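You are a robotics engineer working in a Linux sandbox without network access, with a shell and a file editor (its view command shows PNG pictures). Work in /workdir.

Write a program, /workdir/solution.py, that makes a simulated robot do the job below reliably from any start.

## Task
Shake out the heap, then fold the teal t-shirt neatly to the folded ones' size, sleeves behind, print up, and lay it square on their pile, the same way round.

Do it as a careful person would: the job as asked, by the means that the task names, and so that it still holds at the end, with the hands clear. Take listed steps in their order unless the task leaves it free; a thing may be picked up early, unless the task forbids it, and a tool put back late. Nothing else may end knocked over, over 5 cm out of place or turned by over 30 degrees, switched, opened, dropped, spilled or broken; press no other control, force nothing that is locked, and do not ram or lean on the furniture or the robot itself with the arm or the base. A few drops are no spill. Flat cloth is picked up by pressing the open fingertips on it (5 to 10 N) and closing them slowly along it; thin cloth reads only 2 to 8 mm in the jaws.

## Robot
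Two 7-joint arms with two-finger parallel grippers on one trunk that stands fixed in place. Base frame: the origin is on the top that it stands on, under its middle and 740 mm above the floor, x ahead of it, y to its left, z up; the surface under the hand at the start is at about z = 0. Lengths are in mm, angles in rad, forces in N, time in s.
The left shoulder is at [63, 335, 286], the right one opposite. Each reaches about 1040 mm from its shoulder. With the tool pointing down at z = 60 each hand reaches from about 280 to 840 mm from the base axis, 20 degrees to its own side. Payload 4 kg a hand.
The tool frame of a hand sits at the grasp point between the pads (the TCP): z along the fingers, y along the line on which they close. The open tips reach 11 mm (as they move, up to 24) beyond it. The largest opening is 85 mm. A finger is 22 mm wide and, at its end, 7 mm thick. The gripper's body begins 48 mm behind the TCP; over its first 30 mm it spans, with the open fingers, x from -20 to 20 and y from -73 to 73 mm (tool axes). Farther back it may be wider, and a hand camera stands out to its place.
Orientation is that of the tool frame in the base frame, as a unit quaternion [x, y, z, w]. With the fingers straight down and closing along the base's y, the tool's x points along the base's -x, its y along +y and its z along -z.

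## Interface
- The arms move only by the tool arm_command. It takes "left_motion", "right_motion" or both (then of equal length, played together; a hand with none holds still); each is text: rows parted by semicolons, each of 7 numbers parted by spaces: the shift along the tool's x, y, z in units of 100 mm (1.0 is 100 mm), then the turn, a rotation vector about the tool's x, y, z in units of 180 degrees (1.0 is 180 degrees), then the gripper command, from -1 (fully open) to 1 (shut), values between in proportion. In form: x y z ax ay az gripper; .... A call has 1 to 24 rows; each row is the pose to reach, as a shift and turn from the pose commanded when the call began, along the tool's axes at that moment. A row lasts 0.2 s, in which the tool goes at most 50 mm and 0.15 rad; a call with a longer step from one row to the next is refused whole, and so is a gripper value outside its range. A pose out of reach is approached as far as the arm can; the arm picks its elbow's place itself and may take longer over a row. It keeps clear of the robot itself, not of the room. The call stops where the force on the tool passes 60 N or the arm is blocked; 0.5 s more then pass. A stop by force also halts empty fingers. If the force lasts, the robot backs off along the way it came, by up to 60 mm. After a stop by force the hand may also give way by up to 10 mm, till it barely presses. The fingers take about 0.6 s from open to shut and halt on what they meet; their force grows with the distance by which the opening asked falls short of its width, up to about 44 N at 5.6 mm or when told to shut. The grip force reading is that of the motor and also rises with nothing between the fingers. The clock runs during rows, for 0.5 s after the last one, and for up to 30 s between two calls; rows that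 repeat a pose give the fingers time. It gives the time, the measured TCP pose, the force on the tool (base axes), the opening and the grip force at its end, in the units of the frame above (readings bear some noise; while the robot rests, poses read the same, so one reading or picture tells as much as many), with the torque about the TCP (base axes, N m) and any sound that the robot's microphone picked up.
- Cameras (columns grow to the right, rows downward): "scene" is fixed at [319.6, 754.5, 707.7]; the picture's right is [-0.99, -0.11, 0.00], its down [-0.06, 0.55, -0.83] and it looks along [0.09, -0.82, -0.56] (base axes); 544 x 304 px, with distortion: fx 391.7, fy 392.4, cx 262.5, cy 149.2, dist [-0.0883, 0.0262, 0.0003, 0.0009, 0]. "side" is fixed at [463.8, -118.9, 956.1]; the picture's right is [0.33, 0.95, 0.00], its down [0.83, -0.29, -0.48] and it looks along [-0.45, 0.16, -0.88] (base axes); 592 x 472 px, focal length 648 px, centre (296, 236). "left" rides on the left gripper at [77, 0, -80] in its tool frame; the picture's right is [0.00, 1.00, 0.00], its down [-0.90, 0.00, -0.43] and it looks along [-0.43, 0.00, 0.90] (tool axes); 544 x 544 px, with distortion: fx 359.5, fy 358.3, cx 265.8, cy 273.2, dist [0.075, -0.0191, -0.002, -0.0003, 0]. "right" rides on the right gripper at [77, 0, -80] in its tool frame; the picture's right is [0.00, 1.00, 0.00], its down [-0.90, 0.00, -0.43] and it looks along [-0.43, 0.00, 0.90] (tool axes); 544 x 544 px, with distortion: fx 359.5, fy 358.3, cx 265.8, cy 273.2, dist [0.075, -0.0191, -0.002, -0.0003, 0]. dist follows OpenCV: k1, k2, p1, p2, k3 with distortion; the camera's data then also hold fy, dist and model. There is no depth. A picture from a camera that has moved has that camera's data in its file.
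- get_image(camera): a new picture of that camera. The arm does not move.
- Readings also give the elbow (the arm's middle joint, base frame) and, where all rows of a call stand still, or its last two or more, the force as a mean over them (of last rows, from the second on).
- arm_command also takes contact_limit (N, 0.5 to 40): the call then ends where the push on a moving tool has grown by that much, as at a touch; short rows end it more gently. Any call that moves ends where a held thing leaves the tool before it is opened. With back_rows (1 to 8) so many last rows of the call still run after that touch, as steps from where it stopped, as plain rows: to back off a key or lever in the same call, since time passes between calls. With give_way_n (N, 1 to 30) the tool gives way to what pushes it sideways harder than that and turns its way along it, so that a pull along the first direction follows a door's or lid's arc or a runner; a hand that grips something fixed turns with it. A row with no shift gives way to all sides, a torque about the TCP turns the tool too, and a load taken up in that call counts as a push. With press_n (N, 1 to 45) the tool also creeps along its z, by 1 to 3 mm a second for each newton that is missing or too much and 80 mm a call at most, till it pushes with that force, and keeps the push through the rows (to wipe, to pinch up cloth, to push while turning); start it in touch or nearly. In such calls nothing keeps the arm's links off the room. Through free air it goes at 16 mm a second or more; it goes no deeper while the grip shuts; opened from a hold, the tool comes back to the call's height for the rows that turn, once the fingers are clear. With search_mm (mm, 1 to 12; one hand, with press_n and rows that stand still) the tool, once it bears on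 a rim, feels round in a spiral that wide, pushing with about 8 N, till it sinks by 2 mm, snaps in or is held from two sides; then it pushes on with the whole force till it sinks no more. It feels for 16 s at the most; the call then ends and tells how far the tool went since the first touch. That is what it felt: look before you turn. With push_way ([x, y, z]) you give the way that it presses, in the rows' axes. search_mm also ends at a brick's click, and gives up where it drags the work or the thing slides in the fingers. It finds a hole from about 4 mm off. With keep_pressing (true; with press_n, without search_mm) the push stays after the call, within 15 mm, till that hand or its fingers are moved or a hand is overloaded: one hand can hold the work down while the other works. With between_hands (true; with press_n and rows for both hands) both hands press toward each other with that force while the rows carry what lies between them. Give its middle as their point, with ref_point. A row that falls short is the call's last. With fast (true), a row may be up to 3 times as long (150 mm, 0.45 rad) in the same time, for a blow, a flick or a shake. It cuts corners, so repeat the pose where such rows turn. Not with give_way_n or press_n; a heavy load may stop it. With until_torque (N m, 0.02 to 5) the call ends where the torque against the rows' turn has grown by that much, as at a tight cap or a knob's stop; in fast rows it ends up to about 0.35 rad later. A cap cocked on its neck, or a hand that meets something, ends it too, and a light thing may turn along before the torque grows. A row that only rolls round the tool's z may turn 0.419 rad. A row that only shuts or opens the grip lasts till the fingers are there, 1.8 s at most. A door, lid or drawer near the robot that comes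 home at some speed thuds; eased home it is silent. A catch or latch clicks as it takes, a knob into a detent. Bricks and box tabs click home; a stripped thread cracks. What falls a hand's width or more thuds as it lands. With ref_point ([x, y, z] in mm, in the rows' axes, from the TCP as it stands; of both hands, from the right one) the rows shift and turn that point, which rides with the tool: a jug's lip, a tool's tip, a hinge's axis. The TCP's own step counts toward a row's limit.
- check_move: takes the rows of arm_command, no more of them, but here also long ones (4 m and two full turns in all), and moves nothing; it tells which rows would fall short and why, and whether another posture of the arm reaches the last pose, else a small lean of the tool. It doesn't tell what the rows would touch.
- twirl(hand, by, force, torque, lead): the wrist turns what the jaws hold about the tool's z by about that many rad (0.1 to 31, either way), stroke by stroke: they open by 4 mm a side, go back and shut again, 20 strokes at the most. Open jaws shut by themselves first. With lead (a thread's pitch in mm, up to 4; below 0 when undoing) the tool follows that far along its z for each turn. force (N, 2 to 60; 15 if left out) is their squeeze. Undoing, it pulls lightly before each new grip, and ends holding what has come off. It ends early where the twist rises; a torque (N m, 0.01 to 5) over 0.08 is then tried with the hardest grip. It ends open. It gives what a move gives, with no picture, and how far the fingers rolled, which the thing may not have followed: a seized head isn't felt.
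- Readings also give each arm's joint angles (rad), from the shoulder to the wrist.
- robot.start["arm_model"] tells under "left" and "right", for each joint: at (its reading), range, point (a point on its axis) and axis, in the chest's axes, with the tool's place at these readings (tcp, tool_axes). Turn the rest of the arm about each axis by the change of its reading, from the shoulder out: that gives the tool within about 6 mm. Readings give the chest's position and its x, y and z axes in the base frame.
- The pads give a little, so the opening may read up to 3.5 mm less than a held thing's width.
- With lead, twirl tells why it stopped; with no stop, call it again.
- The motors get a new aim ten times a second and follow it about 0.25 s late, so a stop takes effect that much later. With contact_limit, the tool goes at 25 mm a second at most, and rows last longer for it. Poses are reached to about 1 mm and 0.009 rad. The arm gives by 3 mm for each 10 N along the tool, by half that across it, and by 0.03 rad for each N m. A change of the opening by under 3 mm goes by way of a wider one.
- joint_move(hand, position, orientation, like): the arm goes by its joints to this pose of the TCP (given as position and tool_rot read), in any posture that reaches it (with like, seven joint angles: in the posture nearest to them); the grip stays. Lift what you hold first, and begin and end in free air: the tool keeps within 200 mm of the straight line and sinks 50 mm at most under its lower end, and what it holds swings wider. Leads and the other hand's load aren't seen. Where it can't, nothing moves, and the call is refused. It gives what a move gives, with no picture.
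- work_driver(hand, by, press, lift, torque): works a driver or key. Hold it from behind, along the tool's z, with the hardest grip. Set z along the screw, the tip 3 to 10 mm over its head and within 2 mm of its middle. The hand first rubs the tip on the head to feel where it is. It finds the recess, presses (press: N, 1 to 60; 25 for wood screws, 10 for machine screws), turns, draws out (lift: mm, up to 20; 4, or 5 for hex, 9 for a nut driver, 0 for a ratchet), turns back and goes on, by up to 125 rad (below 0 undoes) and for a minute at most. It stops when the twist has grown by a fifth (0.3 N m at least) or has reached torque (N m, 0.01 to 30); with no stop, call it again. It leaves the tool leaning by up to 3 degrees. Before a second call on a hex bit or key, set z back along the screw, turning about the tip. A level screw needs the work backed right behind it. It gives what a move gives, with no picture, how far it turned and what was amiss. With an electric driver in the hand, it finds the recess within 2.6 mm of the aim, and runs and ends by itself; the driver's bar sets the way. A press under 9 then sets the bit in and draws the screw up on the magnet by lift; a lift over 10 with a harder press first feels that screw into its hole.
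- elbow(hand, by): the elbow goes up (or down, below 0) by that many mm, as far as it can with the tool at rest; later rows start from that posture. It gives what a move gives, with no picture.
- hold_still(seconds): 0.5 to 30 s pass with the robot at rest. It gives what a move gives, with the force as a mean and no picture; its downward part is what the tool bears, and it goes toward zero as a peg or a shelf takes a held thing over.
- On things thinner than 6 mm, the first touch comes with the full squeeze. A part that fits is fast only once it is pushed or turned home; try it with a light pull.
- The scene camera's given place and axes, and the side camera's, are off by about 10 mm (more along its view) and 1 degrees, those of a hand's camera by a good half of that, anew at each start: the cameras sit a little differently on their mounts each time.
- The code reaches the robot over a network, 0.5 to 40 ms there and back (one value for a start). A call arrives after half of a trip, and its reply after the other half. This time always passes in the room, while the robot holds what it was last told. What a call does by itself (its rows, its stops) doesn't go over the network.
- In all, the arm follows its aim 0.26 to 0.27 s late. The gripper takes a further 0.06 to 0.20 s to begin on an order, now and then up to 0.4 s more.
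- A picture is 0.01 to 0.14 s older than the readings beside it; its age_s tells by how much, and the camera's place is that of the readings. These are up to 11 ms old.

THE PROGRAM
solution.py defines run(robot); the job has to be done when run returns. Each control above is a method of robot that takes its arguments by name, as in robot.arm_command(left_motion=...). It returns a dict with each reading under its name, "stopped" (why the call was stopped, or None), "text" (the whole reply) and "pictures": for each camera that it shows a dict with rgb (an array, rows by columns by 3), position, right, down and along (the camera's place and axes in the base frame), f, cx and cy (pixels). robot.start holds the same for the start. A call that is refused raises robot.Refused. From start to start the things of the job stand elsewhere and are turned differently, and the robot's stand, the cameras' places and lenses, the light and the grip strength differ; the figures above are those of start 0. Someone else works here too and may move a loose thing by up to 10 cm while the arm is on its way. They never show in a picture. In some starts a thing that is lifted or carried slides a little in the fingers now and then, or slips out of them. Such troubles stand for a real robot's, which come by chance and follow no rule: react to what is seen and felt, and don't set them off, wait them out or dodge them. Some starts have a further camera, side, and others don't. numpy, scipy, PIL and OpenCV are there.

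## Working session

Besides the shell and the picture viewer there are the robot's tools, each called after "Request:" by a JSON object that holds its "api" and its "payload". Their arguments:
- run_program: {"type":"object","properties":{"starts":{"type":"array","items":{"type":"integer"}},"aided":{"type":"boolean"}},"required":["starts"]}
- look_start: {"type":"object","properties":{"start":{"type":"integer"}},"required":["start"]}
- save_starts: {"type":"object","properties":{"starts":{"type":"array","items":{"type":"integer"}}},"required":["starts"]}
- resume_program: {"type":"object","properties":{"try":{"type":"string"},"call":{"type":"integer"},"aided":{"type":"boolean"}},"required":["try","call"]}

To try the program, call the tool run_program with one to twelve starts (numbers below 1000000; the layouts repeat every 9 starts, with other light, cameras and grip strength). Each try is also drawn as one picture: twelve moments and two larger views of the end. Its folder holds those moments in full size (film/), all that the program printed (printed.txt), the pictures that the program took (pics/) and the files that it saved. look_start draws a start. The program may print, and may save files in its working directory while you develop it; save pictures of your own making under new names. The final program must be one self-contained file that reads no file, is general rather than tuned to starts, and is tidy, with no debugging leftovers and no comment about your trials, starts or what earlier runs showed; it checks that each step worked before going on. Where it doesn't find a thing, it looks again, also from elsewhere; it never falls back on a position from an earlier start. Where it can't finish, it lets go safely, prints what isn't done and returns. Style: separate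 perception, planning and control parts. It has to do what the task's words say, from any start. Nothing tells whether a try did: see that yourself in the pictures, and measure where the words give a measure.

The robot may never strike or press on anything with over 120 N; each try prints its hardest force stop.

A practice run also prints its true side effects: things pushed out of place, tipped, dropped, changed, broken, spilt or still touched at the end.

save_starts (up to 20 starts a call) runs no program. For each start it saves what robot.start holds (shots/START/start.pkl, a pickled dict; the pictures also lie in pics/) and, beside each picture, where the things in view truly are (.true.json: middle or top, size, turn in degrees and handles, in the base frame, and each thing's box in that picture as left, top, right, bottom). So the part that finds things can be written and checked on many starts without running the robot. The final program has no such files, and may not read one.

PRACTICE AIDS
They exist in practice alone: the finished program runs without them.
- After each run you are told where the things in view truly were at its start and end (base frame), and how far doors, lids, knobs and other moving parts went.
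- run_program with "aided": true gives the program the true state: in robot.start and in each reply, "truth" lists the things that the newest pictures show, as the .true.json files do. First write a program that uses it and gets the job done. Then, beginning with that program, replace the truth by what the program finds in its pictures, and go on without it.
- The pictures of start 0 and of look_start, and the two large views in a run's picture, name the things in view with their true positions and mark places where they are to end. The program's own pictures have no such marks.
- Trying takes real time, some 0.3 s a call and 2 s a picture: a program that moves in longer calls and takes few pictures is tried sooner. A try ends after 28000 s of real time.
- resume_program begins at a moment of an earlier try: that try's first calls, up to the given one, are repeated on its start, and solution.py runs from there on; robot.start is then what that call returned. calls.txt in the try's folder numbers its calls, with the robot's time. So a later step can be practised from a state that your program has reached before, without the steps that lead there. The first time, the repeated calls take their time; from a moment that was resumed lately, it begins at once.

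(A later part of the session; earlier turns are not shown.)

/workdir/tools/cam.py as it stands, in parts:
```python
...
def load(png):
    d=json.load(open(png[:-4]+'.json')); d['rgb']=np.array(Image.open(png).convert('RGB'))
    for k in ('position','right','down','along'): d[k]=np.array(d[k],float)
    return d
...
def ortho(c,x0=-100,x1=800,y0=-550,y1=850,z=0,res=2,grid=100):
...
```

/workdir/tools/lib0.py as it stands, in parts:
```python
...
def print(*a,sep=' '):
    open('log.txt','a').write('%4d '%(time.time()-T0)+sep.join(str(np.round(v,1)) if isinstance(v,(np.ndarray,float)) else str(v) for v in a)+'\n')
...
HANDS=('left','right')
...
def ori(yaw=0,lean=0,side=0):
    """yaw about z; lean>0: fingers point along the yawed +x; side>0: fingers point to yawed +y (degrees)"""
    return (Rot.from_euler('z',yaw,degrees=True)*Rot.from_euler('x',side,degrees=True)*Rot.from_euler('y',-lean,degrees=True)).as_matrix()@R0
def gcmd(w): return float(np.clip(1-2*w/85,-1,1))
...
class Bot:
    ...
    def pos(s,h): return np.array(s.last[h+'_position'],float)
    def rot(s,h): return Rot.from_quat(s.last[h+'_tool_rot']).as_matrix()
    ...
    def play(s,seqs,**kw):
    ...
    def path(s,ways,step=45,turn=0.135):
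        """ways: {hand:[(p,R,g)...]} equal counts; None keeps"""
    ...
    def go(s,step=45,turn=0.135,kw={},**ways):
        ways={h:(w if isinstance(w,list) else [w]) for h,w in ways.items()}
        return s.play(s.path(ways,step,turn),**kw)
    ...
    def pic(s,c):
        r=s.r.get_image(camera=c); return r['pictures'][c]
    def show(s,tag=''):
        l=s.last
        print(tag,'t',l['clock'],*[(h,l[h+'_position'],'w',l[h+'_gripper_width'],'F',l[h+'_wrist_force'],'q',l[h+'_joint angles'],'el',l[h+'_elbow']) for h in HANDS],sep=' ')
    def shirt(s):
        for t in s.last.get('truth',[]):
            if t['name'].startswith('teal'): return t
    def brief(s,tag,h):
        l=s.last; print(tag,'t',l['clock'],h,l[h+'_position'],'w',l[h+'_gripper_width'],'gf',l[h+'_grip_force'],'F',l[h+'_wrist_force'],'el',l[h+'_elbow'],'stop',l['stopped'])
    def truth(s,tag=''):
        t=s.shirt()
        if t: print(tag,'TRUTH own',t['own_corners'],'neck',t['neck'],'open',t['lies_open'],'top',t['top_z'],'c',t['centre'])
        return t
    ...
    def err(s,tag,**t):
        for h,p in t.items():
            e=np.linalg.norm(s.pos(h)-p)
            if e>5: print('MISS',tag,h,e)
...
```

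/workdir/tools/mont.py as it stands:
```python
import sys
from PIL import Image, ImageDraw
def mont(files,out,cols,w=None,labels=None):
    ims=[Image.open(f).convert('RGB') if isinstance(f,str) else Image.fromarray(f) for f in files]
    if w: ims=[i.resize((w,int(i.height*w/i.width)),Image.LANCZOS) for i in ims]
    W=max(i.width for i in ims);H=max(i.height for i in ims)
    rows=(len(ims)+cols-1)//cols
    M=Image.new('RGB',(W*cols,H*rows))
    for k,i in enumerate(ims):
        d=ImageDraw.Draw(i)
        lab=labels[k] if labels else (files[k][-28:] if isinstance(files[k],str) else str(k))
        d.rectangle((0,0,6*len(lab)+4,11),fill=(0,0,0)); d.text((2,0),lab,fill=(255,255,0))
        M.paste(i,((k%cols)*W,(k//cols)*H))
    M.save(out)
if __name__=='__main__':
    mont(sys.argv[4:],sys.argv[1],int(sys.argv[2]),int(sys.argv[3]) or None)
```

View /workdir/view/a.png

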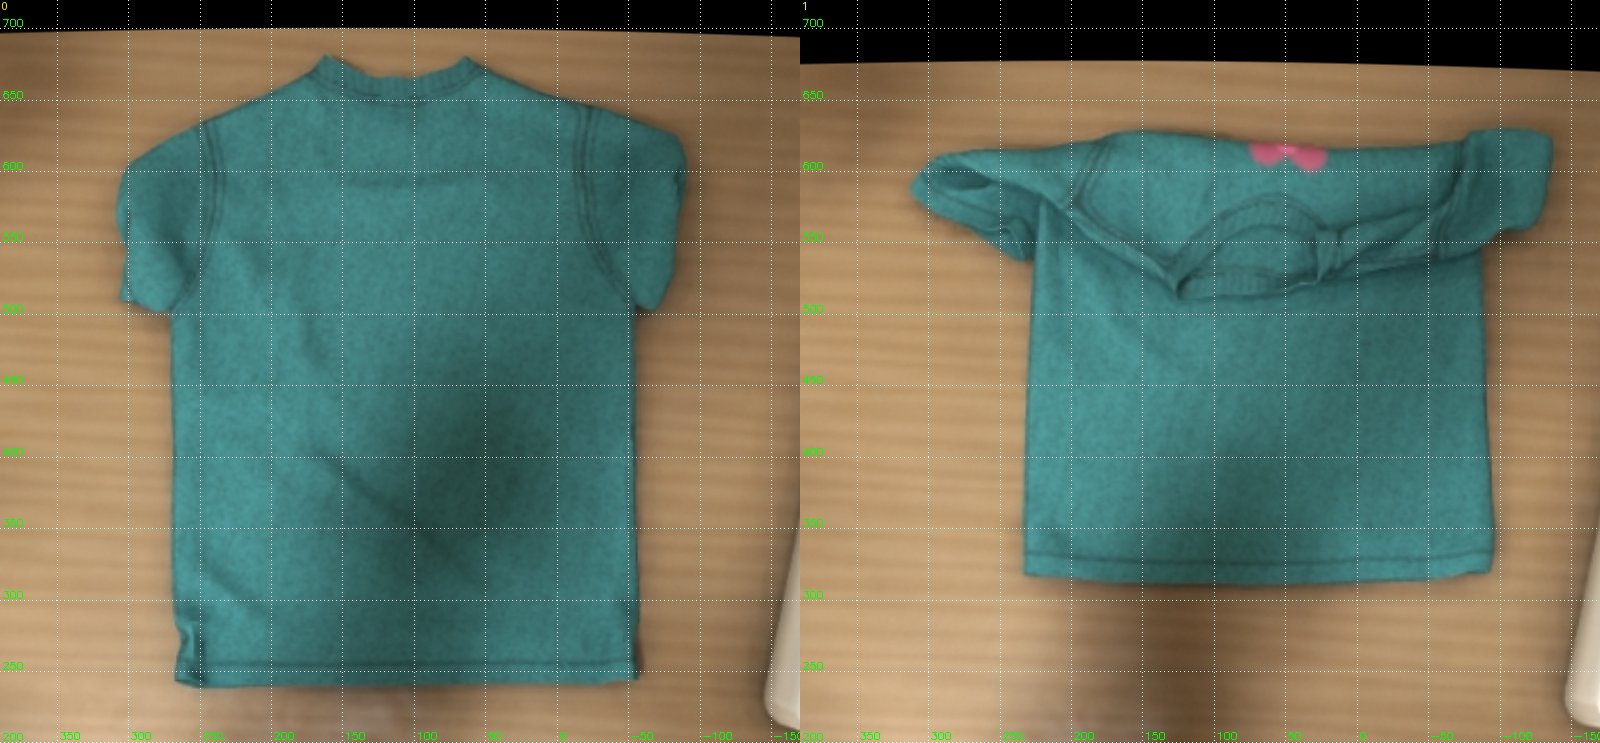

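```bash
cd /workdir
cat >> tools/lib0.py <<'E'
STD=('clock','left_','right_','chest')
def extras(r): return ' | '.join(l for l in r['text'].split('\n') if not l.startswith(STD) and 'allow a turn' not in l)
def pinch2(b,hs,w0=30,n=6,hold=3,steps=5):
    seqs={}
    for h in hs:
        p,R=b.pos(h),b.rot(h)
        seqs[h]=[(p+R[:,0]*.3*(i%2),R,gcmd(w0*min(1,max(0,1-(i+1-hold)/steps)))) for i in range(hold+steps+2)]
    r=b.play(seqs,press_n=n); print(extras(r))
    for h in hs: b.brief('pinch',h)
def arc(p0,p1,hgt,zend,n=8,z0=26):
    p0=np.array(p0[:2],float);p1=np.array(p1[:2],float); out=[]
    for a in np.linspace(0,np.pi,n+1)[1:]:
        t=(1-np.cos(a))/2; out.append(np.r_[p0+(p1-p0)*t,z0+hgt*np.sin(a)+(zend-z0)*t])
    return out
E
cat > exp1.py <<'E'
def run(robot):
    b=Bot(robot); x0,yc=243,107; A=92
    P=lambda u,v: np.array([x0+v,yc+u],float)
    def look(tag):
        b.go(right=((300,110,400),ori(-180,-25),-1),left=((450,480,250),ori(-180,0)),step=100,turn=.3,kw=dict(fast=True)); b.pic('right'); b.truth(tag)
    for s in (1,-1):
        N,F=P(s*150,22),P(s*176,365); N2,F2=P(s*(2*A-150-8),22),P(s*(2*A-176-8),365)
        b.go(right=[((*N,120),ori(-180),gcmd(30)),((*N,31),)],left=[((*F,120),ori(-180),gcmd(30)),((*F,31),)]); b.err('at',right=[*N,31],left=[*F,31]); b.show()
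        pinch2(b,HANDS)
        b.go(right=[(p,) for p in arc(N,N2,45,33)],left=[(p,) for p in arc(F,F2,65,33)]); b.brief('over','left'); b.brief('over','right'); b.pic('right')
        b.go(right=[((*N2,35),None,gcmd(30)),((*N2,36),),((*N2,37),),((*N2,100),)],left=[((*F2,35),None,gcmd(30)),((*F2,36),),((*F2,37),),((*F2,100),)]); b.brief('rel','left')
        look('side')
    L,Rr=P(70,12),P(-70,12); L2,R2=P(70,420),P(-70,420)
    b.go(right=[((*(Rr-[0,60]),150),ori(-270,-10),gcmd(30)),((*Rr,31),)],left=[((*(L+[0,20]),150),ori(-90,-10),gcmd(30)),((*L,31),)]); b.err('at',right=[*Rr,31],left=[*L,31]); b.show()
    pinch2(b,HANDS); b.pic('right')
    b.go(right=[(p,ori(-270,10)) for p in arc(Rr,R2,150,42,12)],left=[(p,ori(-90,10*min(1,i/4-.7))) for i,p in enumerate(arc(L,L2,150,42,12))]); b.show('over'); b.pic('scene')
    b.go(right=[((*R2,43),None,gcmd(30)),((*R2,44),),((*R2,45),),((*R2,120),)],left=[((*L2,43),None,gcmd(30)),((*L2,44),),((*L2,45),),((*L2,120),)])
    b.go(right=((500,-20,200),ori(-230)),left=((500,300,200),ori(-140)))
    look('half')
E
cat tools/lib0.py exp1.py > solution.py
cat > tools/res.sh <<'E'
#!/bin/bash
# usage: res.sh N [cols] [width] : log + montage for last N runs
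cd /workdir; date; F=""
for R in $(ls -d runs/* | tail -${1:-1}); do echo "== $R"; [ -f $R/log.txt ] && cut -c1-${CUT:-230} $R/log.txt | tail -${TAIL:-40}; F="$F $(ls $R/pics/*.png | grep -v /000_ | tail -${NP:-100})"; done
python3 tools/mont.py view/a.png ${2:-5} ${3:-380} $F
E
```

```text
(no output)
```

Request:
{"api": "resume_program", "payload": {"try": "006_start3", "call": 46, "aided": true}}

```text
start 3: the program ran to its end; ended at 151 s after 23 calls; force stops 0; side effects: none; picture: runs/007_start3/film.png
truly, at the start (base frame, mm): teal t-shirt middle [186.0, 28.0, 32.0], its own corners (two of the hem, then the upper outer ends) [[190.0, -51.0, 1.0], [181.0, 21.0, 1.0], [284.0, 77.0, 1.0], [109.0, -27.0, 1.0]], the middle of its top edge [208.0, 112.0, 5.0], 20% lying open; shirt basket middle [342.0, -280.0, 25.0], turned 168.0 degrees
truly, at the end (base frame, mm): teal t-shirt middle [465.0, 106.0, 8.0], its own corners (two of the hem, then the upper outer ends) [[241.0, 76.0, 13.0], [246.0, 114.0, 17.0], [572.0, 152.0, 20.0], [596.0, 68.0, 19.0]], the middle of its top edge [662.0, 114.0, 4.0], 50% lying open; folded yellow t-shirt middle [128.0, 533.0, 31.0], turned -70.0 degrees; folded pink t-shirt middle [126.0, 537.0, 10.0], turned -73.0 degrees
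```

```bash
cd /workdir; CUT=330 tools/res.sh 1 4 450
```

```text
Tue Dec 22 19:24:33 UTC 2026
== runs/007_start3
 133  t 106.6 ('left', [609.9, 283.0, 29.5], 'w', 30.3, 'F', [-0.4, 0.3, -0.9], 'q', [0.01, 0.885, -0.129, 1.445, 0.136, 0.82, -0.19], 'el', [385.9, 333.5, 550.9]) ('right', [263.5, 256.4, 30.4], 'w', 30.1, 'F', [-0.3, -0.6, -0.6], 'q', [1.21, 1.014, -0.054, 1.126, 0.052, 1.007, -1.26], 'el', [192.8, 3.0, 510.7])
 150 
 150 pinch t 110.2 left [612.1, 282.2, 26.1] w 1.4 gf 44.8 F [1.1, -1.2, 6.1] el [384.9, 333.6, 551.9] stop None
 150 pinch t 110.2 right [264.4, 256.6, 26.1] w 2.4 gf 44.5 F [0.2, -0.9, 6.3] el [189.7, 3.7, 510.3] stop None
 165 over t 113.1 left [607.3, 108.1, 29.5] w 1.4 gf 44.5 F [-0.2, 0.6, 2.1] el [385.2, 222.1, 532.9] stop None
 165 over t 113.1 right [264.2, 132.0, 29.6] w 2.4 gf 44.7 F [0.6, -0.7, 2.0] el [194.5, -59.9, 578.7] stop None
 174 rel t 115.4 left [607.4, 108.3, 97.3] w 29.6 gf 0.0 F [-0.2, -1.1, -0.6] el [364.7, 231.7, 562.0] stop None
 178 side TRUTH own [[241.0, -45.0, 2.0], [247.0, 124.0, 17.0], [574.0, 153.0, 18.0], [558.0, -67.0, 1.0]] neck [662.0, 123.0, 4.0] open 0.7 top 34.0 c [465.0, 88.0, 6.0]
 185  t 122.5 ('left', [608.3, -70.1, 31.9], 'w', 29.6, 'F', [-0.1, -0.4, 0.2], 'q', [0.588, 1.164, -0.12, 0.778, 0.117, 1.203, -0.681], 'el', [383.9, 117.4, 453.6]) ('right', [266.2, -42.6, 31.2], 'w', 30.0, 'F', [-0.5, 1.0, 0.7], 'q', [0.953, 0.6, 0.003, 2.166, 0.012, 0.374, -0.958], 'el', [200.5, -138.1, 634.5])
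 202 
 202 pinch t 125.6 left [610.5, -70.2, 26.1] w 2.1 gf 44.6 F [0.4, 1.5, 6.4] el [381.9, 121.2, 450.1] stop None
 202 pinch t 125.6 right [267.2, -41.8, 26.4] w 1.9 gf 44.2 F [-0.4, 0.2, 4.5] el [207.1, -137.4, 629.4] stop None
 214 over t 127.8 left [606.7, 106.6, 30.3] w 2.1 gf 44.9 F [-2.0, -1.0, 3.3] el [383.2, 226.4, 530.7] stop None
 214 over t 127.8 right [264.3, 79.4, 31.3] w 1.9 gf 45.0 F [0.0, -0.6, 1.2] el [188.1, -81.6, 600.5] stop None
 223 rel t 129.3 left [607.4, 106.9, 98.2] w 30.0 gf 0.1 F [-0.2, 0.3, -1.0] el [366.1, 236.6, 564.2] stop None
 227 side TRUTH own [[241.0, 76.0, 13.0], [246.0, 114.0, 17.0], [572.0, 152.0, 20.0], [596.0, 69.0, 19.0]] neck [662.0, 115.0, 3.0] open 0.5 top 36.0 c [465.0, 106.0, 8.0]
 231 MISS at right 100.5
 231 MISS at left 80.3
 231  t 136.3 ('left', [254.3, 189.4, 110.3], 'w', 30.0, 'F', [0.1, -0.3, 0.2], 'q', [0.529, 0.318, -0.309, 2.32, 0.339, 0.688, -2.677], 'el', [173.3, 269.1, 685.3]) ('right', [254.5, -8.3, 120.7], 'w', 29.7, 'F', [-0.6, -0.4, 0.3], 'q', [0.901, 0.534, -0.278, 1.861, 0.271, 0.946, -2.906], 'el', [197.0, -170.9, 648.7])
 235 
 235 pinch t 139.8 left [254.2, 192.9, 90.1] w 0.1 gf 32.8 F [0.1, 0.3, 0.2] el [193.3, 256.6, 677.9] stop None
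 235 pinch t 139.8 right [255.0, -15.6, 84.4] w 0.0 gf 34.2 F [-1.2, -0.3, 0.3] el [203.4, -148.6, 638.7] stop None
 244 over t 145.4 ('left', [664.4, 179.5, 45.0], 'w', 0.1, 'F', [-0.2, 0.0, 0.2], 'q', [0.002, 1.004, -0.332, 1.173, 0.131, 0.955, -1.827], 'el', [416.1, 335.6, 512.1]) ('right', [662.1, 36.8, 42.5], 'w', 0.0, 'F', [0.3, -0.3, -0.5], 'q', [0.398, 1.169, -0.248, 0.766, 0.079, 1.138, -2.091], 'el', [420.4, -186.3, 451.8])
 254 half TRUTH own [[241.0, 76.0, 13.0], [246.0, 114.0, 17.0], [572.0, 152.0, 20.0], [596.0, 68.0, 19.0]] neck [662.0, 114.0, 4.0] open 0.5 top 36.0 c [465.0, 106.0, 8.0]
```

View /workdir/view/a.png

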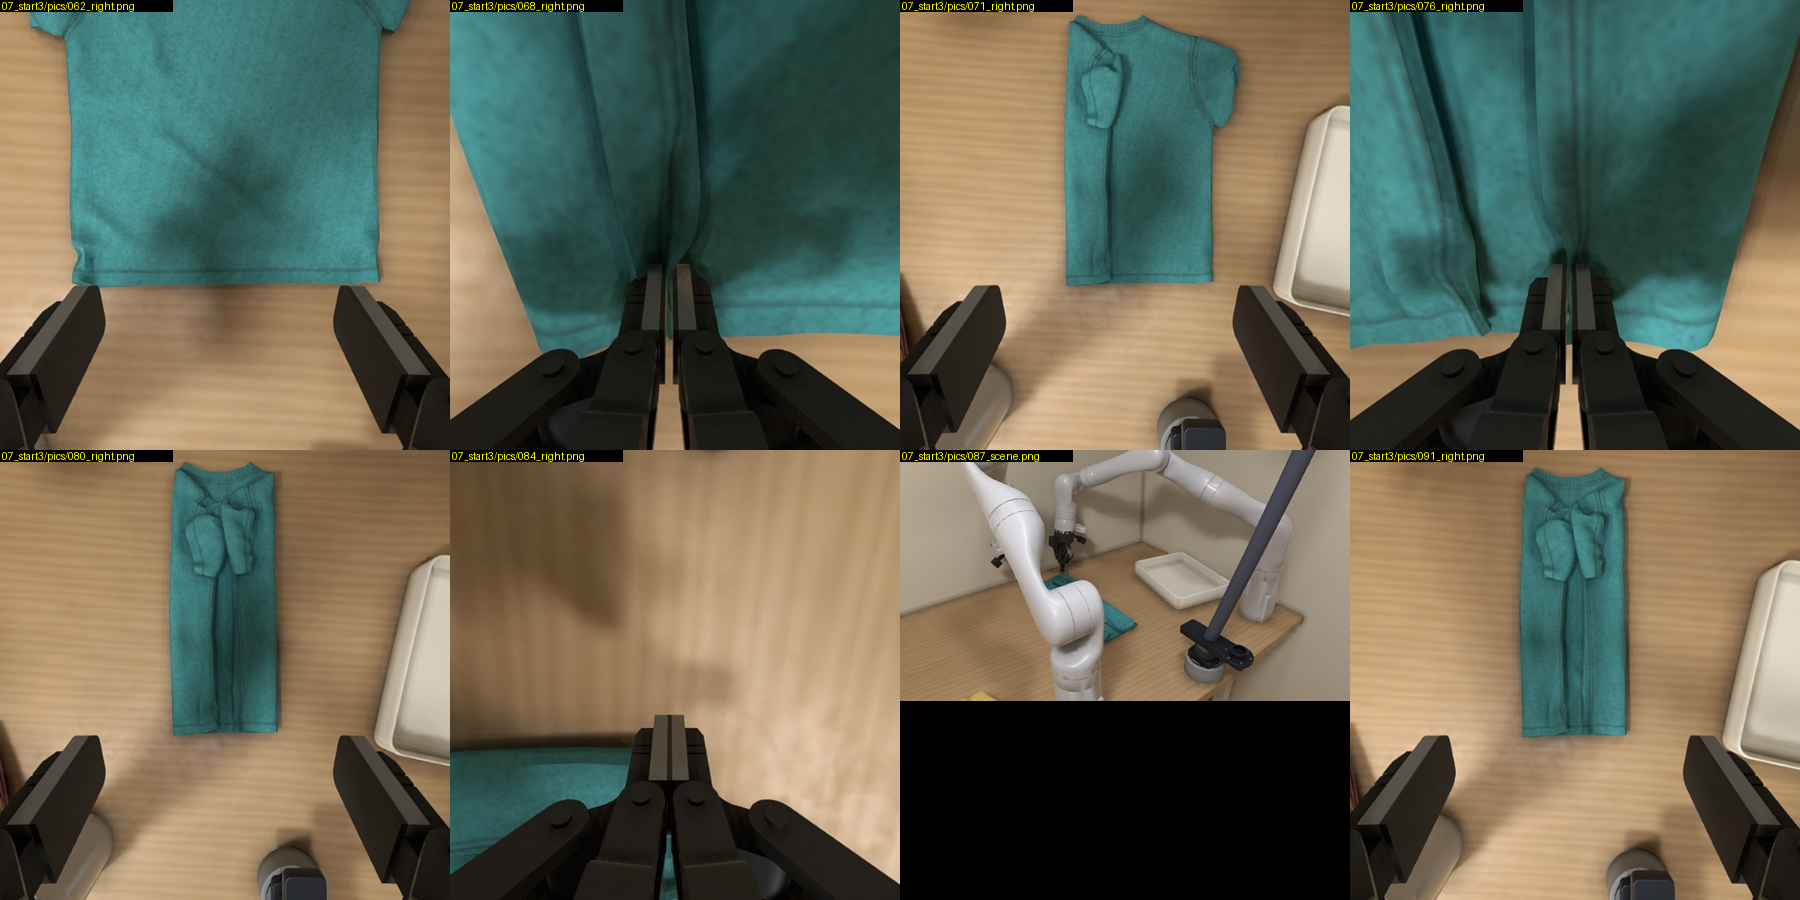

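```bash
cd /workdir
sed -n '18,30p' runs/007_start3/calls.txt >/dev/null; tail -12 runs/007_start3/calls.txt
cat > exp1.py <<'E'
def run(robot):
    b=Bot(robot); x0,yc=243,107; A=92
    P=lambda u,v: np.array([x0+v,yc+u],float)
    def look(tag):
        b.go(right=((330,110,330),ori(-180,-25),-1),left=((450,480,250),ori(-180,0)),step=100,turn=.3,kw=dict(fast=True)); b.pic('right'); b.truth(tag)
    L,Rr=P(68,12),P(-68,12); L2,R2=P(68,412),P(-68,412)
    b.go(right=[((*(Rr-[0,60]),150),ori(-270,12),gcmd(30)),((*Rr,34),)],left=[((*(L+[0,20]),150),ori(-90,-10),gcmd(30)),((*L,34),)]); b.err('at',right=[*Rr,34],left=[*L,34]); b.show()
    pinch2(b,HANDS); b.pic('right')
    b.go(right=[(p,) for p in arc(Rr,R2,150,48,12)],left=[(p,) for i,p in enumerate(arc(L,L2,150,48,12))]); b.show('over'); b.pic('scene')
    b.go(right=[((*R2,49),None,gcmd(30)),((*R2,50),),((*R2,51),),((*R2,120),)],left=[((*L2,49),None,gcmd(30)),((*L2,50),),((*L2,51),),((*L2,120),)])
    b.go(right=((500,-20,200),ori(-230)),left=((500,300,200),ori(-140)))
    look('half')
    t=b.shirt(); xs=sorted(c[0] for c in t['corners']); print(t['corners'])
    G=np.array([np.mean(xs[:2])+8,t['centre'][1]])
    b.go(right=((300,-150,250),ori(-180,0)),left=((*G,150),ori(-270,15),gcmd(40)))
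    b.go(left=((*G,42),)); pinch2(b,['left'],40,7,4); b.pic('left')
    b.go(left=[((G[0]+60,G[1],150),),((G[0]+100,G[1],270),),((G[0]+40,G[1]+60,340),)],right=[((300,-150,250),),((300,-170,230),ori(-180,-20)),((280,-160,200),ori(-130,-55))]); b.brief('up','left'); b.truth('up'); b.pic('right'); b.pic('scene')
    a=np.radians(20); n=np.array([np.cos(a),np.sin(a),0]); C=np.array([128,533,42.])
    Z=np.array([0,0,1.]); Rf=ori(-70,15)
    b.go(left=[((420,420,350),ori(-170,15)),(C+n*150+Z*290,Rf)]); b.pic('scene'); b.truth('over')
    b.go(left=[(C+n*150+Z*245,),(C-n*75+Z*60,),(C-n*104+Z*40,)],step=25); b.show('laid'); b.truth('laid'); b.pic('left')
    p=b.pos('left'); b.go(left=[(p+Z,None,gcmd(40)),(p+2*Z,),(p+3*Z,),(p+80*Z,),((260,540,300),ori(-100,10))])
    b.go(left=((140,540,330),ori(-160,-25),-1)); b.show(); b.pic('left'); print(b.last['truth'])
E
cat tools/lib0.py exp1.py > solution.py
```

```text
58 129.3 s arm_command
59 130.9 s arm_command
60 130.9 s get_image
61 136.3 s arm_command
62 139.8 s arm_command
63 139.9 s get_image
64 145.4 s arm_command
65 145.4 s get_image
66 147.8 s arm_command
67 149.7 s arm_command
68 151.2 s arm_command
69 151.2 s get_image
```

Request:
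{"api": "resume_program", "payload": {"try": "007_start3", "call": 60, "aided": true}}

```text
start 3: the program ran to its end; ended at 186 s after 24 calls; force stops 0; side effects: none; picture: runs/008_start3/film.png
truly, at the start (base frame, mm): teal t-shirt middle [186.0, 28.0, 32.0], its own corners (two of the hem, then the upper outer ends) [[190.0, -51.0, 1.0], [181.0, 21.0, 1.0], [284.0, 77.0, 1.0], [109.0, -27.0, 1.0]], the middle of its top edge [208.0, 112.0, 5.0], 20% lying open; shirt basket middle [342.0, -280.0, 25.0], turned 168.0 degrees
truly, at the end (base frame, mm): teal t-shirt middle [123.0, 523.0, 58.0], its own corners (two of the hem, then the upper outer ends) [[219.0, 561.0, 44.0], [227.0, 522.0, 49.0], [149.0, 478.0, 54.0], [201.0, 652.0, 35.0]], the middle of its top edge [197.0, 559.0, 56.0], 25% lying open; shirt basket middle [342.0, -280.0, 25.0], turned 168.0 degrees; folded yellow t-shirt middle [128.0, 533.0, 31.0], turned -70.0 degrees; folded pink t-shirt middle [126.0, 537.0, 10.0], turned -73.0 degrees
```

```bash
cd /workdir; CUT=420 tools/res.sh 1 4 450
```

```text
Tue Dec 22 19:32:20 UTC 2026
== runs/008_start3
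 101  t 135.3 ('left', [254.3, 174.5, 34.4], 'w', 30.1, 'F', [0.2, 0.4, -0.3], 'q', [1.084, 0.559, 0.356, 2.384, -0.175, 0.361, -2.168], 'el', [175.1, 134.9, 642.5]) ('right', [255.5, 37.8, 34.2], 'w', 29.6, 'F', [-0.7, -0.3, -0.3], 'q', [1.049, 0.616, 0.068, 2.145, -0.63, 0.25, -1.97], 'el', [185.1, -120.2, 630.0])
 155 
 155 pinch t 143.6 left [255.0, 175.4, 29.7] w 6.4 gf 5.4 F [0.9, 0.6, 6.1] el [173.9, 128.9, 639.6] stop None
 155 pinch t 143.6 right [257.1, 40.8, 28.9] w 7.2 gf 7.6 F [1.1, 1.1, 6.3] el [191.6, -120.3, 625.7] stop None
 186 over t 148.8 ('left', [654.0, 176.5, 44.2], 'w', 3.9, 'F', [-0.2, -0.8, 0.8], 'q', [0.527, 1.045, 0.445, 1.086, -0.236, 1.126, -1.742], 'el', [380.0, 151.2, 494.9]) ('right', [652.5, 39.2, 45.0], 'w', 4.0, 'F', [-0.1, -0.6, 0.5], 'q', [0.583, 1.114, 0.297, 0.883, -0.508, 1.112, -1.82], 'el', [378.3, -125.9, 468.9])
 200 half TRUTH own [[700.0, 81.0, 2.0], [700.0, 119.0, 3.0], [567.0, 152.0, 14.0], [590.0, 70.0, 11.0]] neck [654.0, 116.0, 3.0] open 0.3 top 41.0 c [567.0, 107.0, 14.0]
 200 [[482.0, 25.0, 31.0], [687.0, 28.0, 13.0], [701.0, 183.0, 11.0], [476.0, 192.0, 4.0]]
 264 
 264 pinch t 167.6 left [488.0, 109.6, 30.2] w 7.0 gf 7.5 F [0.1, -2.9, 7.2] el [390.3, 253.1, 529.5] stop None
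 284 STOP stopped in row 9 (right hand): the arm was blocked (upper arm on something outside); the commanded pose is now the measured one
 284 up t 169.9 left [575.8, 117.1, 278.5] w 4.0 gf 45.3 F [0.3, -0.2, 0.8] el [355.5, 260.5, 578.5] stop stopped in row 9 (right hand): the arm was blocked (upper arm on something outside); the commanded pose is now the measured one
 284 up TRUTH own [[626.0, 147.0, 24.0], [574.0, 147.0, 51.0], [565.0, 168.0, 144.0], [592.0, 57.0, 35.0]] neck [564.0, 123.0, 69.0] open 0.1 top 277.0 c [577.0, 125.0, 154.0]
 325 over TRUTH own [[241.0, 559.0, 72.0], [268.0, 550.0, 99.0], [293.0, 534.0, 194.0], [246.0, 636.0, 80.0]] neck [277.0, 570.0, 120.0] open 0.1 top 327.0 c [271.0, 575.0, 204.0]
 352 laid t 180.9 ('left', [29.4, 498.8, 82.9], 'w', 3.8, 'F', [0.8, 0.6, 0.5], 'q', [-1.545, 0.37, 0.335, 2.457, -0.23, 0.611, 0.164], 'el', [62.2, 485.3, 678.6]) ('right', [296.6, -170.1, 217.0], 'w', 85.6, 'F', [0.0, 0.5, -0.1], 'q', [0.974, -0.154, 0.072, 2.429, 0.532, 0.604, -1.161], 'el', [30.1, -385.0, 703.1])
 352 laid TRUTH own [[219.0, 561.0, 44.0], [226.0, 522.0, 50.0], [148.0, 479.0, 55.0], [201.0, 653.0, 38.0]] neck [196.0, 559.0, 57.0] open 0.2 top 92.0 c [122.0, 523.0, 59.0]
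 364  t 186.2 ('left', [139.7, 539.5, 328.7], 'w', 84.6, 'F', [0.4, 0.8, 0.5], 'q', [-0.915, -0.44, 0.538, 2.152, -0.178, 1.171, 1.136], 'el', [-50.9, 191.3, 669.4]) ('right', [296.7, -170.3, 216.9], 'w', 85.6, 'F', [-0.4, -0.1, -0.1], 'q', [0.974, -0.154, 0.072, 2.429, 0.531, 0.602, -1.159], 'el', [30.1, -385.0, 703.1])
 366 [{'name': 'teal t-shirt', 'centre': [123.0, 523.0, 58.0], 'corners': [[20.0, 534.0, 52.0], [48.0, 410.0, 62.0], [233.0, 476.0, 47.0], [196.0, 657.0, 37.0]], 'top_z': 93.0, 'own_corners': [[219.0, 561.0, 44.0], [227.0, 522.0, 49.0], [149.0, 478.0, 54.0], [201.0, 652.0, 35.0]], 'lies_open': 0.25, 'neck': [197.0, 559.0, 56.0]}, {'name': 'shirt basket', 'centre': [342.0, -280.0, 25.0], 'size': [300.0, 230.0, 50.0], 
```

View /workdir/view/a.png

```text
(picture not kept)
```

```bash
cd /workdir
tail -26 runs/008_start3/calls.txt | tr '\n' ';'
cat > /tmp/a.py <<'E'
import sys; sys.path.insert(0,'tools')
from cam import *; from mont import mont
ims=[ortho(load('runs/008_start3/pics/109_left.png'),-40,300,370,710,z=55,res=.6,grid=50),ortho(load('runs/008_start3/pics/092_right.png'),400,740,-60,280,z=20,res=.6,grid=50),ortho(load('runs/002_start0/pics/005_left.png'),0,340,370,710,z=42,res=.6,grid=50)]
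mont(ims,'view/a.png',3)
E
python3 /tmp/a.py
```

```text
59 130.9 s arm_command;60 130.9 s get_image;61 135.3 s arm_command;62 143.6 s arm_command;63 143.6 s get_image;64 148.8 s arm_command;65 148.8 s get_image;66 150.3 s arm_command;67 153.1 s arm_command;68 154.5 s arm_command;69 154.6 s get_image;70 158.3 s arm_command;71 159.4 s arm_command;72 167.6 s arm_command;73 167.6 s get_image;74 169.9 s arm_command;75 170.0 s get_image;76 170.0 s get_image;77 175.3 s arm_command;78 177.1 s arm_command;79 177.1 s get_image;80 180.9 s arm_command;81 180.9 s get_image;82 183.8 s arm_command;83 186.2 s arm_command;84 186.2 s get_image;
```

View /workdir/view/a.png

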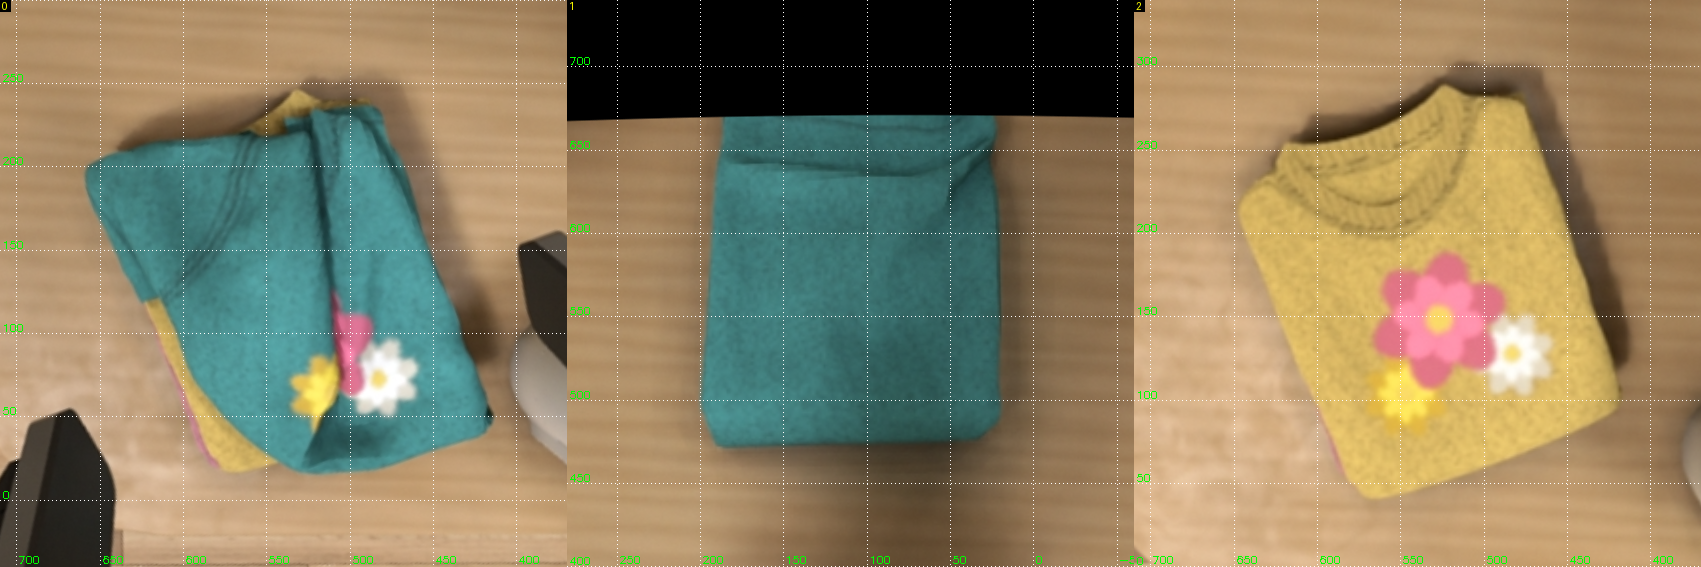

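```bash
cd /workdir
cat >> tools/lib0.py <<'E'
def tilt(yaw,toward,L):
    """wrist displaced toward compass direction `toward` by lean L"""
    a=np.radians(toward); return Rot.from_rotvec(np.radians(L)*np.array([-np.sin(a),np.cos(a),0])).as_matrix()@ori(yaw)
E
cat > exp1.py <<'E'
def run(robot):
    b=Bot(robot); Z=np.array([0,0,1.])
    GL,GR=np.array([486,174.]),np.array([486,42.])
    b.go(right=[((400,0,250),ori(-140,-10),gcmd(40)),((*GR,120),tilt(-90,-90,25)),((*GR,40),)],left=[((450,350,200),ori(-130),gcmd(40)),((*GL,120),tilt(-90,90,8)),((*GL,44),)]); b.err('at',right=[*GR,40],left=[*GL,44]); b.show()
    pinch2(b,HANDS,40,7,4); b.pic('left')
    b.go(right=[((GR[0]+50,GR[1],130),),((GR[0]+120,GR[1],240),),((GR[0]+100,GR[1]+40,300),)],left=[((GL[0]+50,GL[1],130),),((GL[0]+120,GL[1],240),),((GL[0]+100,GL[1]+40,300),)],step=35); b.truth('up'); b.pic('scene')
    a=np.radians(20); n=np.array([np.cos(a),np.sin(a),0]); u=np.array([-n[1],n[0],0]); C=np.array([128,533,0.]); D=90
    at=lambda t,s,z: C+n*t+u*66*s+Z*z
    def both(L,**k): b.go(right=[(at(t,-1,z),tilt(-70,d,l)) for t,z,d,l in L],left=[(at(t,1,z),tilt(-70,110,8)) for t,z,d,l in L],**k); t,z,_,_=L[-1]; b.err('both',right=at(t,-1,z),left=at(t,1,z))
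    both([(114+D+15,290,-105,52)],step=35); b.show('over'); b.pic('scene'); b.truth('over')
    both([(114+D+15,240,-105,52),(D-20,125,-90,35),(D-104,82,-75,28)],step=25); b.show('laid'); b.truth('laid'); b.pic('scene'); b.pic('right')
    pl,pr=b.pos('left'),b.pos('right')
    b.go(left=[(pl+Z,None,gcmd(30)),(pl+2*Z,),(pl+3*Z,),(pl+80*Z,),((240,540,300),ori(-100,10))],right=[(pr+Z,None,gcmd(30)),(pr+2*Z,),(pr+3*Z,),(pr+80*Z+20*n,),((300,150,250),ori(-120))])
    b.go(left=((190,540,330),ori(-160,-25),-1),right=((350,-50,250),)); b.pic('left'); t=b.truth('half on'); print(t['corners'])
    cs=np.array(t['corners']); e=cs[np.argsort(cs@n)[:2]].mean(0); e[2]=0; G=e+n*8
    b.go(left=[(G+Z*170,tilt(-70,110,15),gcmd(36)),(G+Z*80,)]); pinch2(b,['left'],36,6,4)
    E=C-n*106; p=b.pos('left')
    b.go(left=[(p+Z*14,),(E+Z*(p[2]+14),),(E+Z*(p[2]+6),)],step=15); b.err('drag',left=E+Z*(p[2]+6)); b.truth('dragged')
    p=b.pos('left'); b.go(left=[(p+Z,None,gcmd(36)),(p+2*Z,),(p+3*Z,),(p+80*Z,),((240,540,300),ori(-100,10))])
    b.go(left=((140,540,330),ori(-160,-25),-1)); b.pic('left'); t=b.truth('end'); print(t['corners'])
E
cat tools/lib0.py exp1.py > solution.py
```

```text
(no output)
```

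Request:
{"api": "resume_program", "payload": {"try": "008_start3", "call": 69, "aided": true}}

```text
start 3: the program ran to its end; ended at 207 s after 19 calls; force stops 0; side effects: none; picture: runs/009_start3/film.png
truly, at the start (base frame, mm): teal t-shirt middle [186.0, 28.0, 32.0], its own corners (two of the hem, then the upper outer ends) [[190.0, -51.0, 1.0], [181.0, 21.0, 1.0], [284.0, 77.0, 1.0], [109.0, -27.0, 1.0]], the middle of its top edge [208.0, 112.0, 5.0], 20% lying open; shirt basket middle [342.0, -280.0, 25.0], turned 168.0 degrees
truly, at the end (base frame, mm): teal t-shirt middle [101.0, 530.0, 53.0], its own corners (two of the hem, then the upper outer ends) [[231.0, 538.0, 43.0], [204.0, 603.0, 43.0], [94.0, 582.0, 50.0], [158.0, 516.0, 52.0]], the middle of its top edge [183.0, 579.0, 43.0], 26% lying open; folded yellow t-shirt middle [128.0, 533.0, 31.0], turned -70.0 degrees; folded pink t-shirt middle [126.0, 537.0, 10.0], turned -73.0 degrees; shirt basket middle [342.0, -280.0, 25.0], turned 168.0 degrees
```

```bash
cd /workdir; CUT=380 tools/res.sh 1 4 450
```

```text
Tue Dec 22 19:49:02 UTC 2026
== runs/009_start3
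 107  t 159.1 ('left', [488.2, 175.4, 43.6], 'w', 39.9, 'F', [0.2, 0.3, -0.2], 'q', [0.14, 0.698, -0.169, 1.857, -0.04, 0.557, -1.812], 'el', [328.9, 299.5, 606.9]) ('right', [483.3, 39.1, 38.7], 'w', 40.9, 'F', [-0.2, -0.3, 0.5], 'q', [0.243, 0.866, -0.431, 1.709, -0.141, 0.4, 1.192], 'el', [372.8, -258.0, 562.7])
 144 
 144 pinch t 163.8 left [489.8, 173.8, 32.5] w 6.6 gf 39.6 F [1.9, 0.5, 7.9] el [333.9, 296.6, 601.9] stop None
 144 pinch t 163.8 right [484.9, 44.1, 34.0] w 4.8 gf 38.4 F [0.5, -1.0, 7.9] el [372.7, -254.3, 559.3] stop None
 171 up TRUTH own [[602.0, 104.0, 66.0], [600.0, 169.0, 70.0], [587.0, 197.0, 190.0], [591.0, 111.0, 145.0]] neck [564.0, 169.0, 91.0] open 0.1 top 293.0 c [591.0, 149.0, 192.0]
 203 over t 171.2 ('left', [313.2, 669.4, 293.5], 'w', 6.6, 'F', [0.3, -0.3, -0.6], 'q', [-0.881, 0.349, 0.188, 1.485, -0.171, 1.407, -0.822], 'el', [149.0, 446.0, 683.7]) ('right', [357.1, 544.3, 291.3], 'w', 4.6, 'F', [-0.8, -0.1, 0.0], 'q', [1.164, 1.068, -0.227, 0.545, 0.154, 0.634, 0.658], 'el', [211.0, 4.1, 491.2])
 204 over TRUTH own [[378.0, 577.0, 75.0], [333.0, 635.0, 68.0], [319.0, 656.0, 187.0], [358.0, 585.0, 148.0]] neck [309.0, 613.0, 92.0] open 0.1 top 297.0 c [344.0, 614.0, 194.0]
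 234 laid t 175.5 ('left', [93.4, 591.9, 81.2], 'w', 6.6, 'F', [1.9, -0.5, 1.0], 'q', [-1.353, 0.41, 0.208, 2.295, -0.243, 0.588, -0.159], 'el', [91.9, 495.5, 671.2]) ('right', [137.1, 468.3, 80.0], 'w', 4.6, 'F', [0.1, -0.6, 1.2], 'q', [1.309, 1.126, -0.257, 0.848, 0.037, 0.731, 0.532], 'el', [162.7, 32.7, 465.0])
 234 laid TRUTH own [[294.0, 563.0, 2.0], [266.0, 619.0, 2.0], [178.0, 610.0, 51.0], [243.0, 542.0, 52.0]] neck [245.0, 600.0, 8.0] open 0.2 top 80.0 c [184.0, 559.0, 49.0]
 252 half on TRUTH own [[294.0, 563.0, 2.0], [267.0, 618.0, 2.0], [179.0, 610.0, 52.0], [244.0, 542.0, 52.0]] neck [244.0, 600.0, 7.0] open 0.2 top 79.0 c [185.0, 559.0, 49.0]
 252 [[71.0, 603.0, 55.0], [135.0, 449.0, 55.0], [314.0, 521.0, 12.0], [264.0, 671.0, 18.0]]
 351 
 351 pinch t 199.6 left [111.8, 524.4, 70.2] w 6.8 gf 5.9 F [2.7, 0.7, 6.4] el [99.6, 502.9, 668.1] stop None
 363 dragged TRUTH own [[231.0, 538.0, 43.0], [204.0, 603.0, 43.0], [94.0, 581.0, 50.0], [157.0, 516.0, 52.0]] neck [182.0, 579.0, 43.0] open 0.2 top 77.0 c [100.0, 530.0, 53.0]
 374 end TRUTH own [[231.0, 538.0, 43.0], [204.0, 603.0, 43.0], [94.0, 582.0, 50.0], [158.0, 516.0, 52.0]] neck [183.0, 579.0, 43.0] open 0.3 top 77.0 c [101.0, 530.0, 53.0]
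 374 [[-16.0, 569.0, 52.0], [50.0, 420.0, 51.0], [241.0, 492.0, 45.0], [183.0, 650.0, 55.0]]
```

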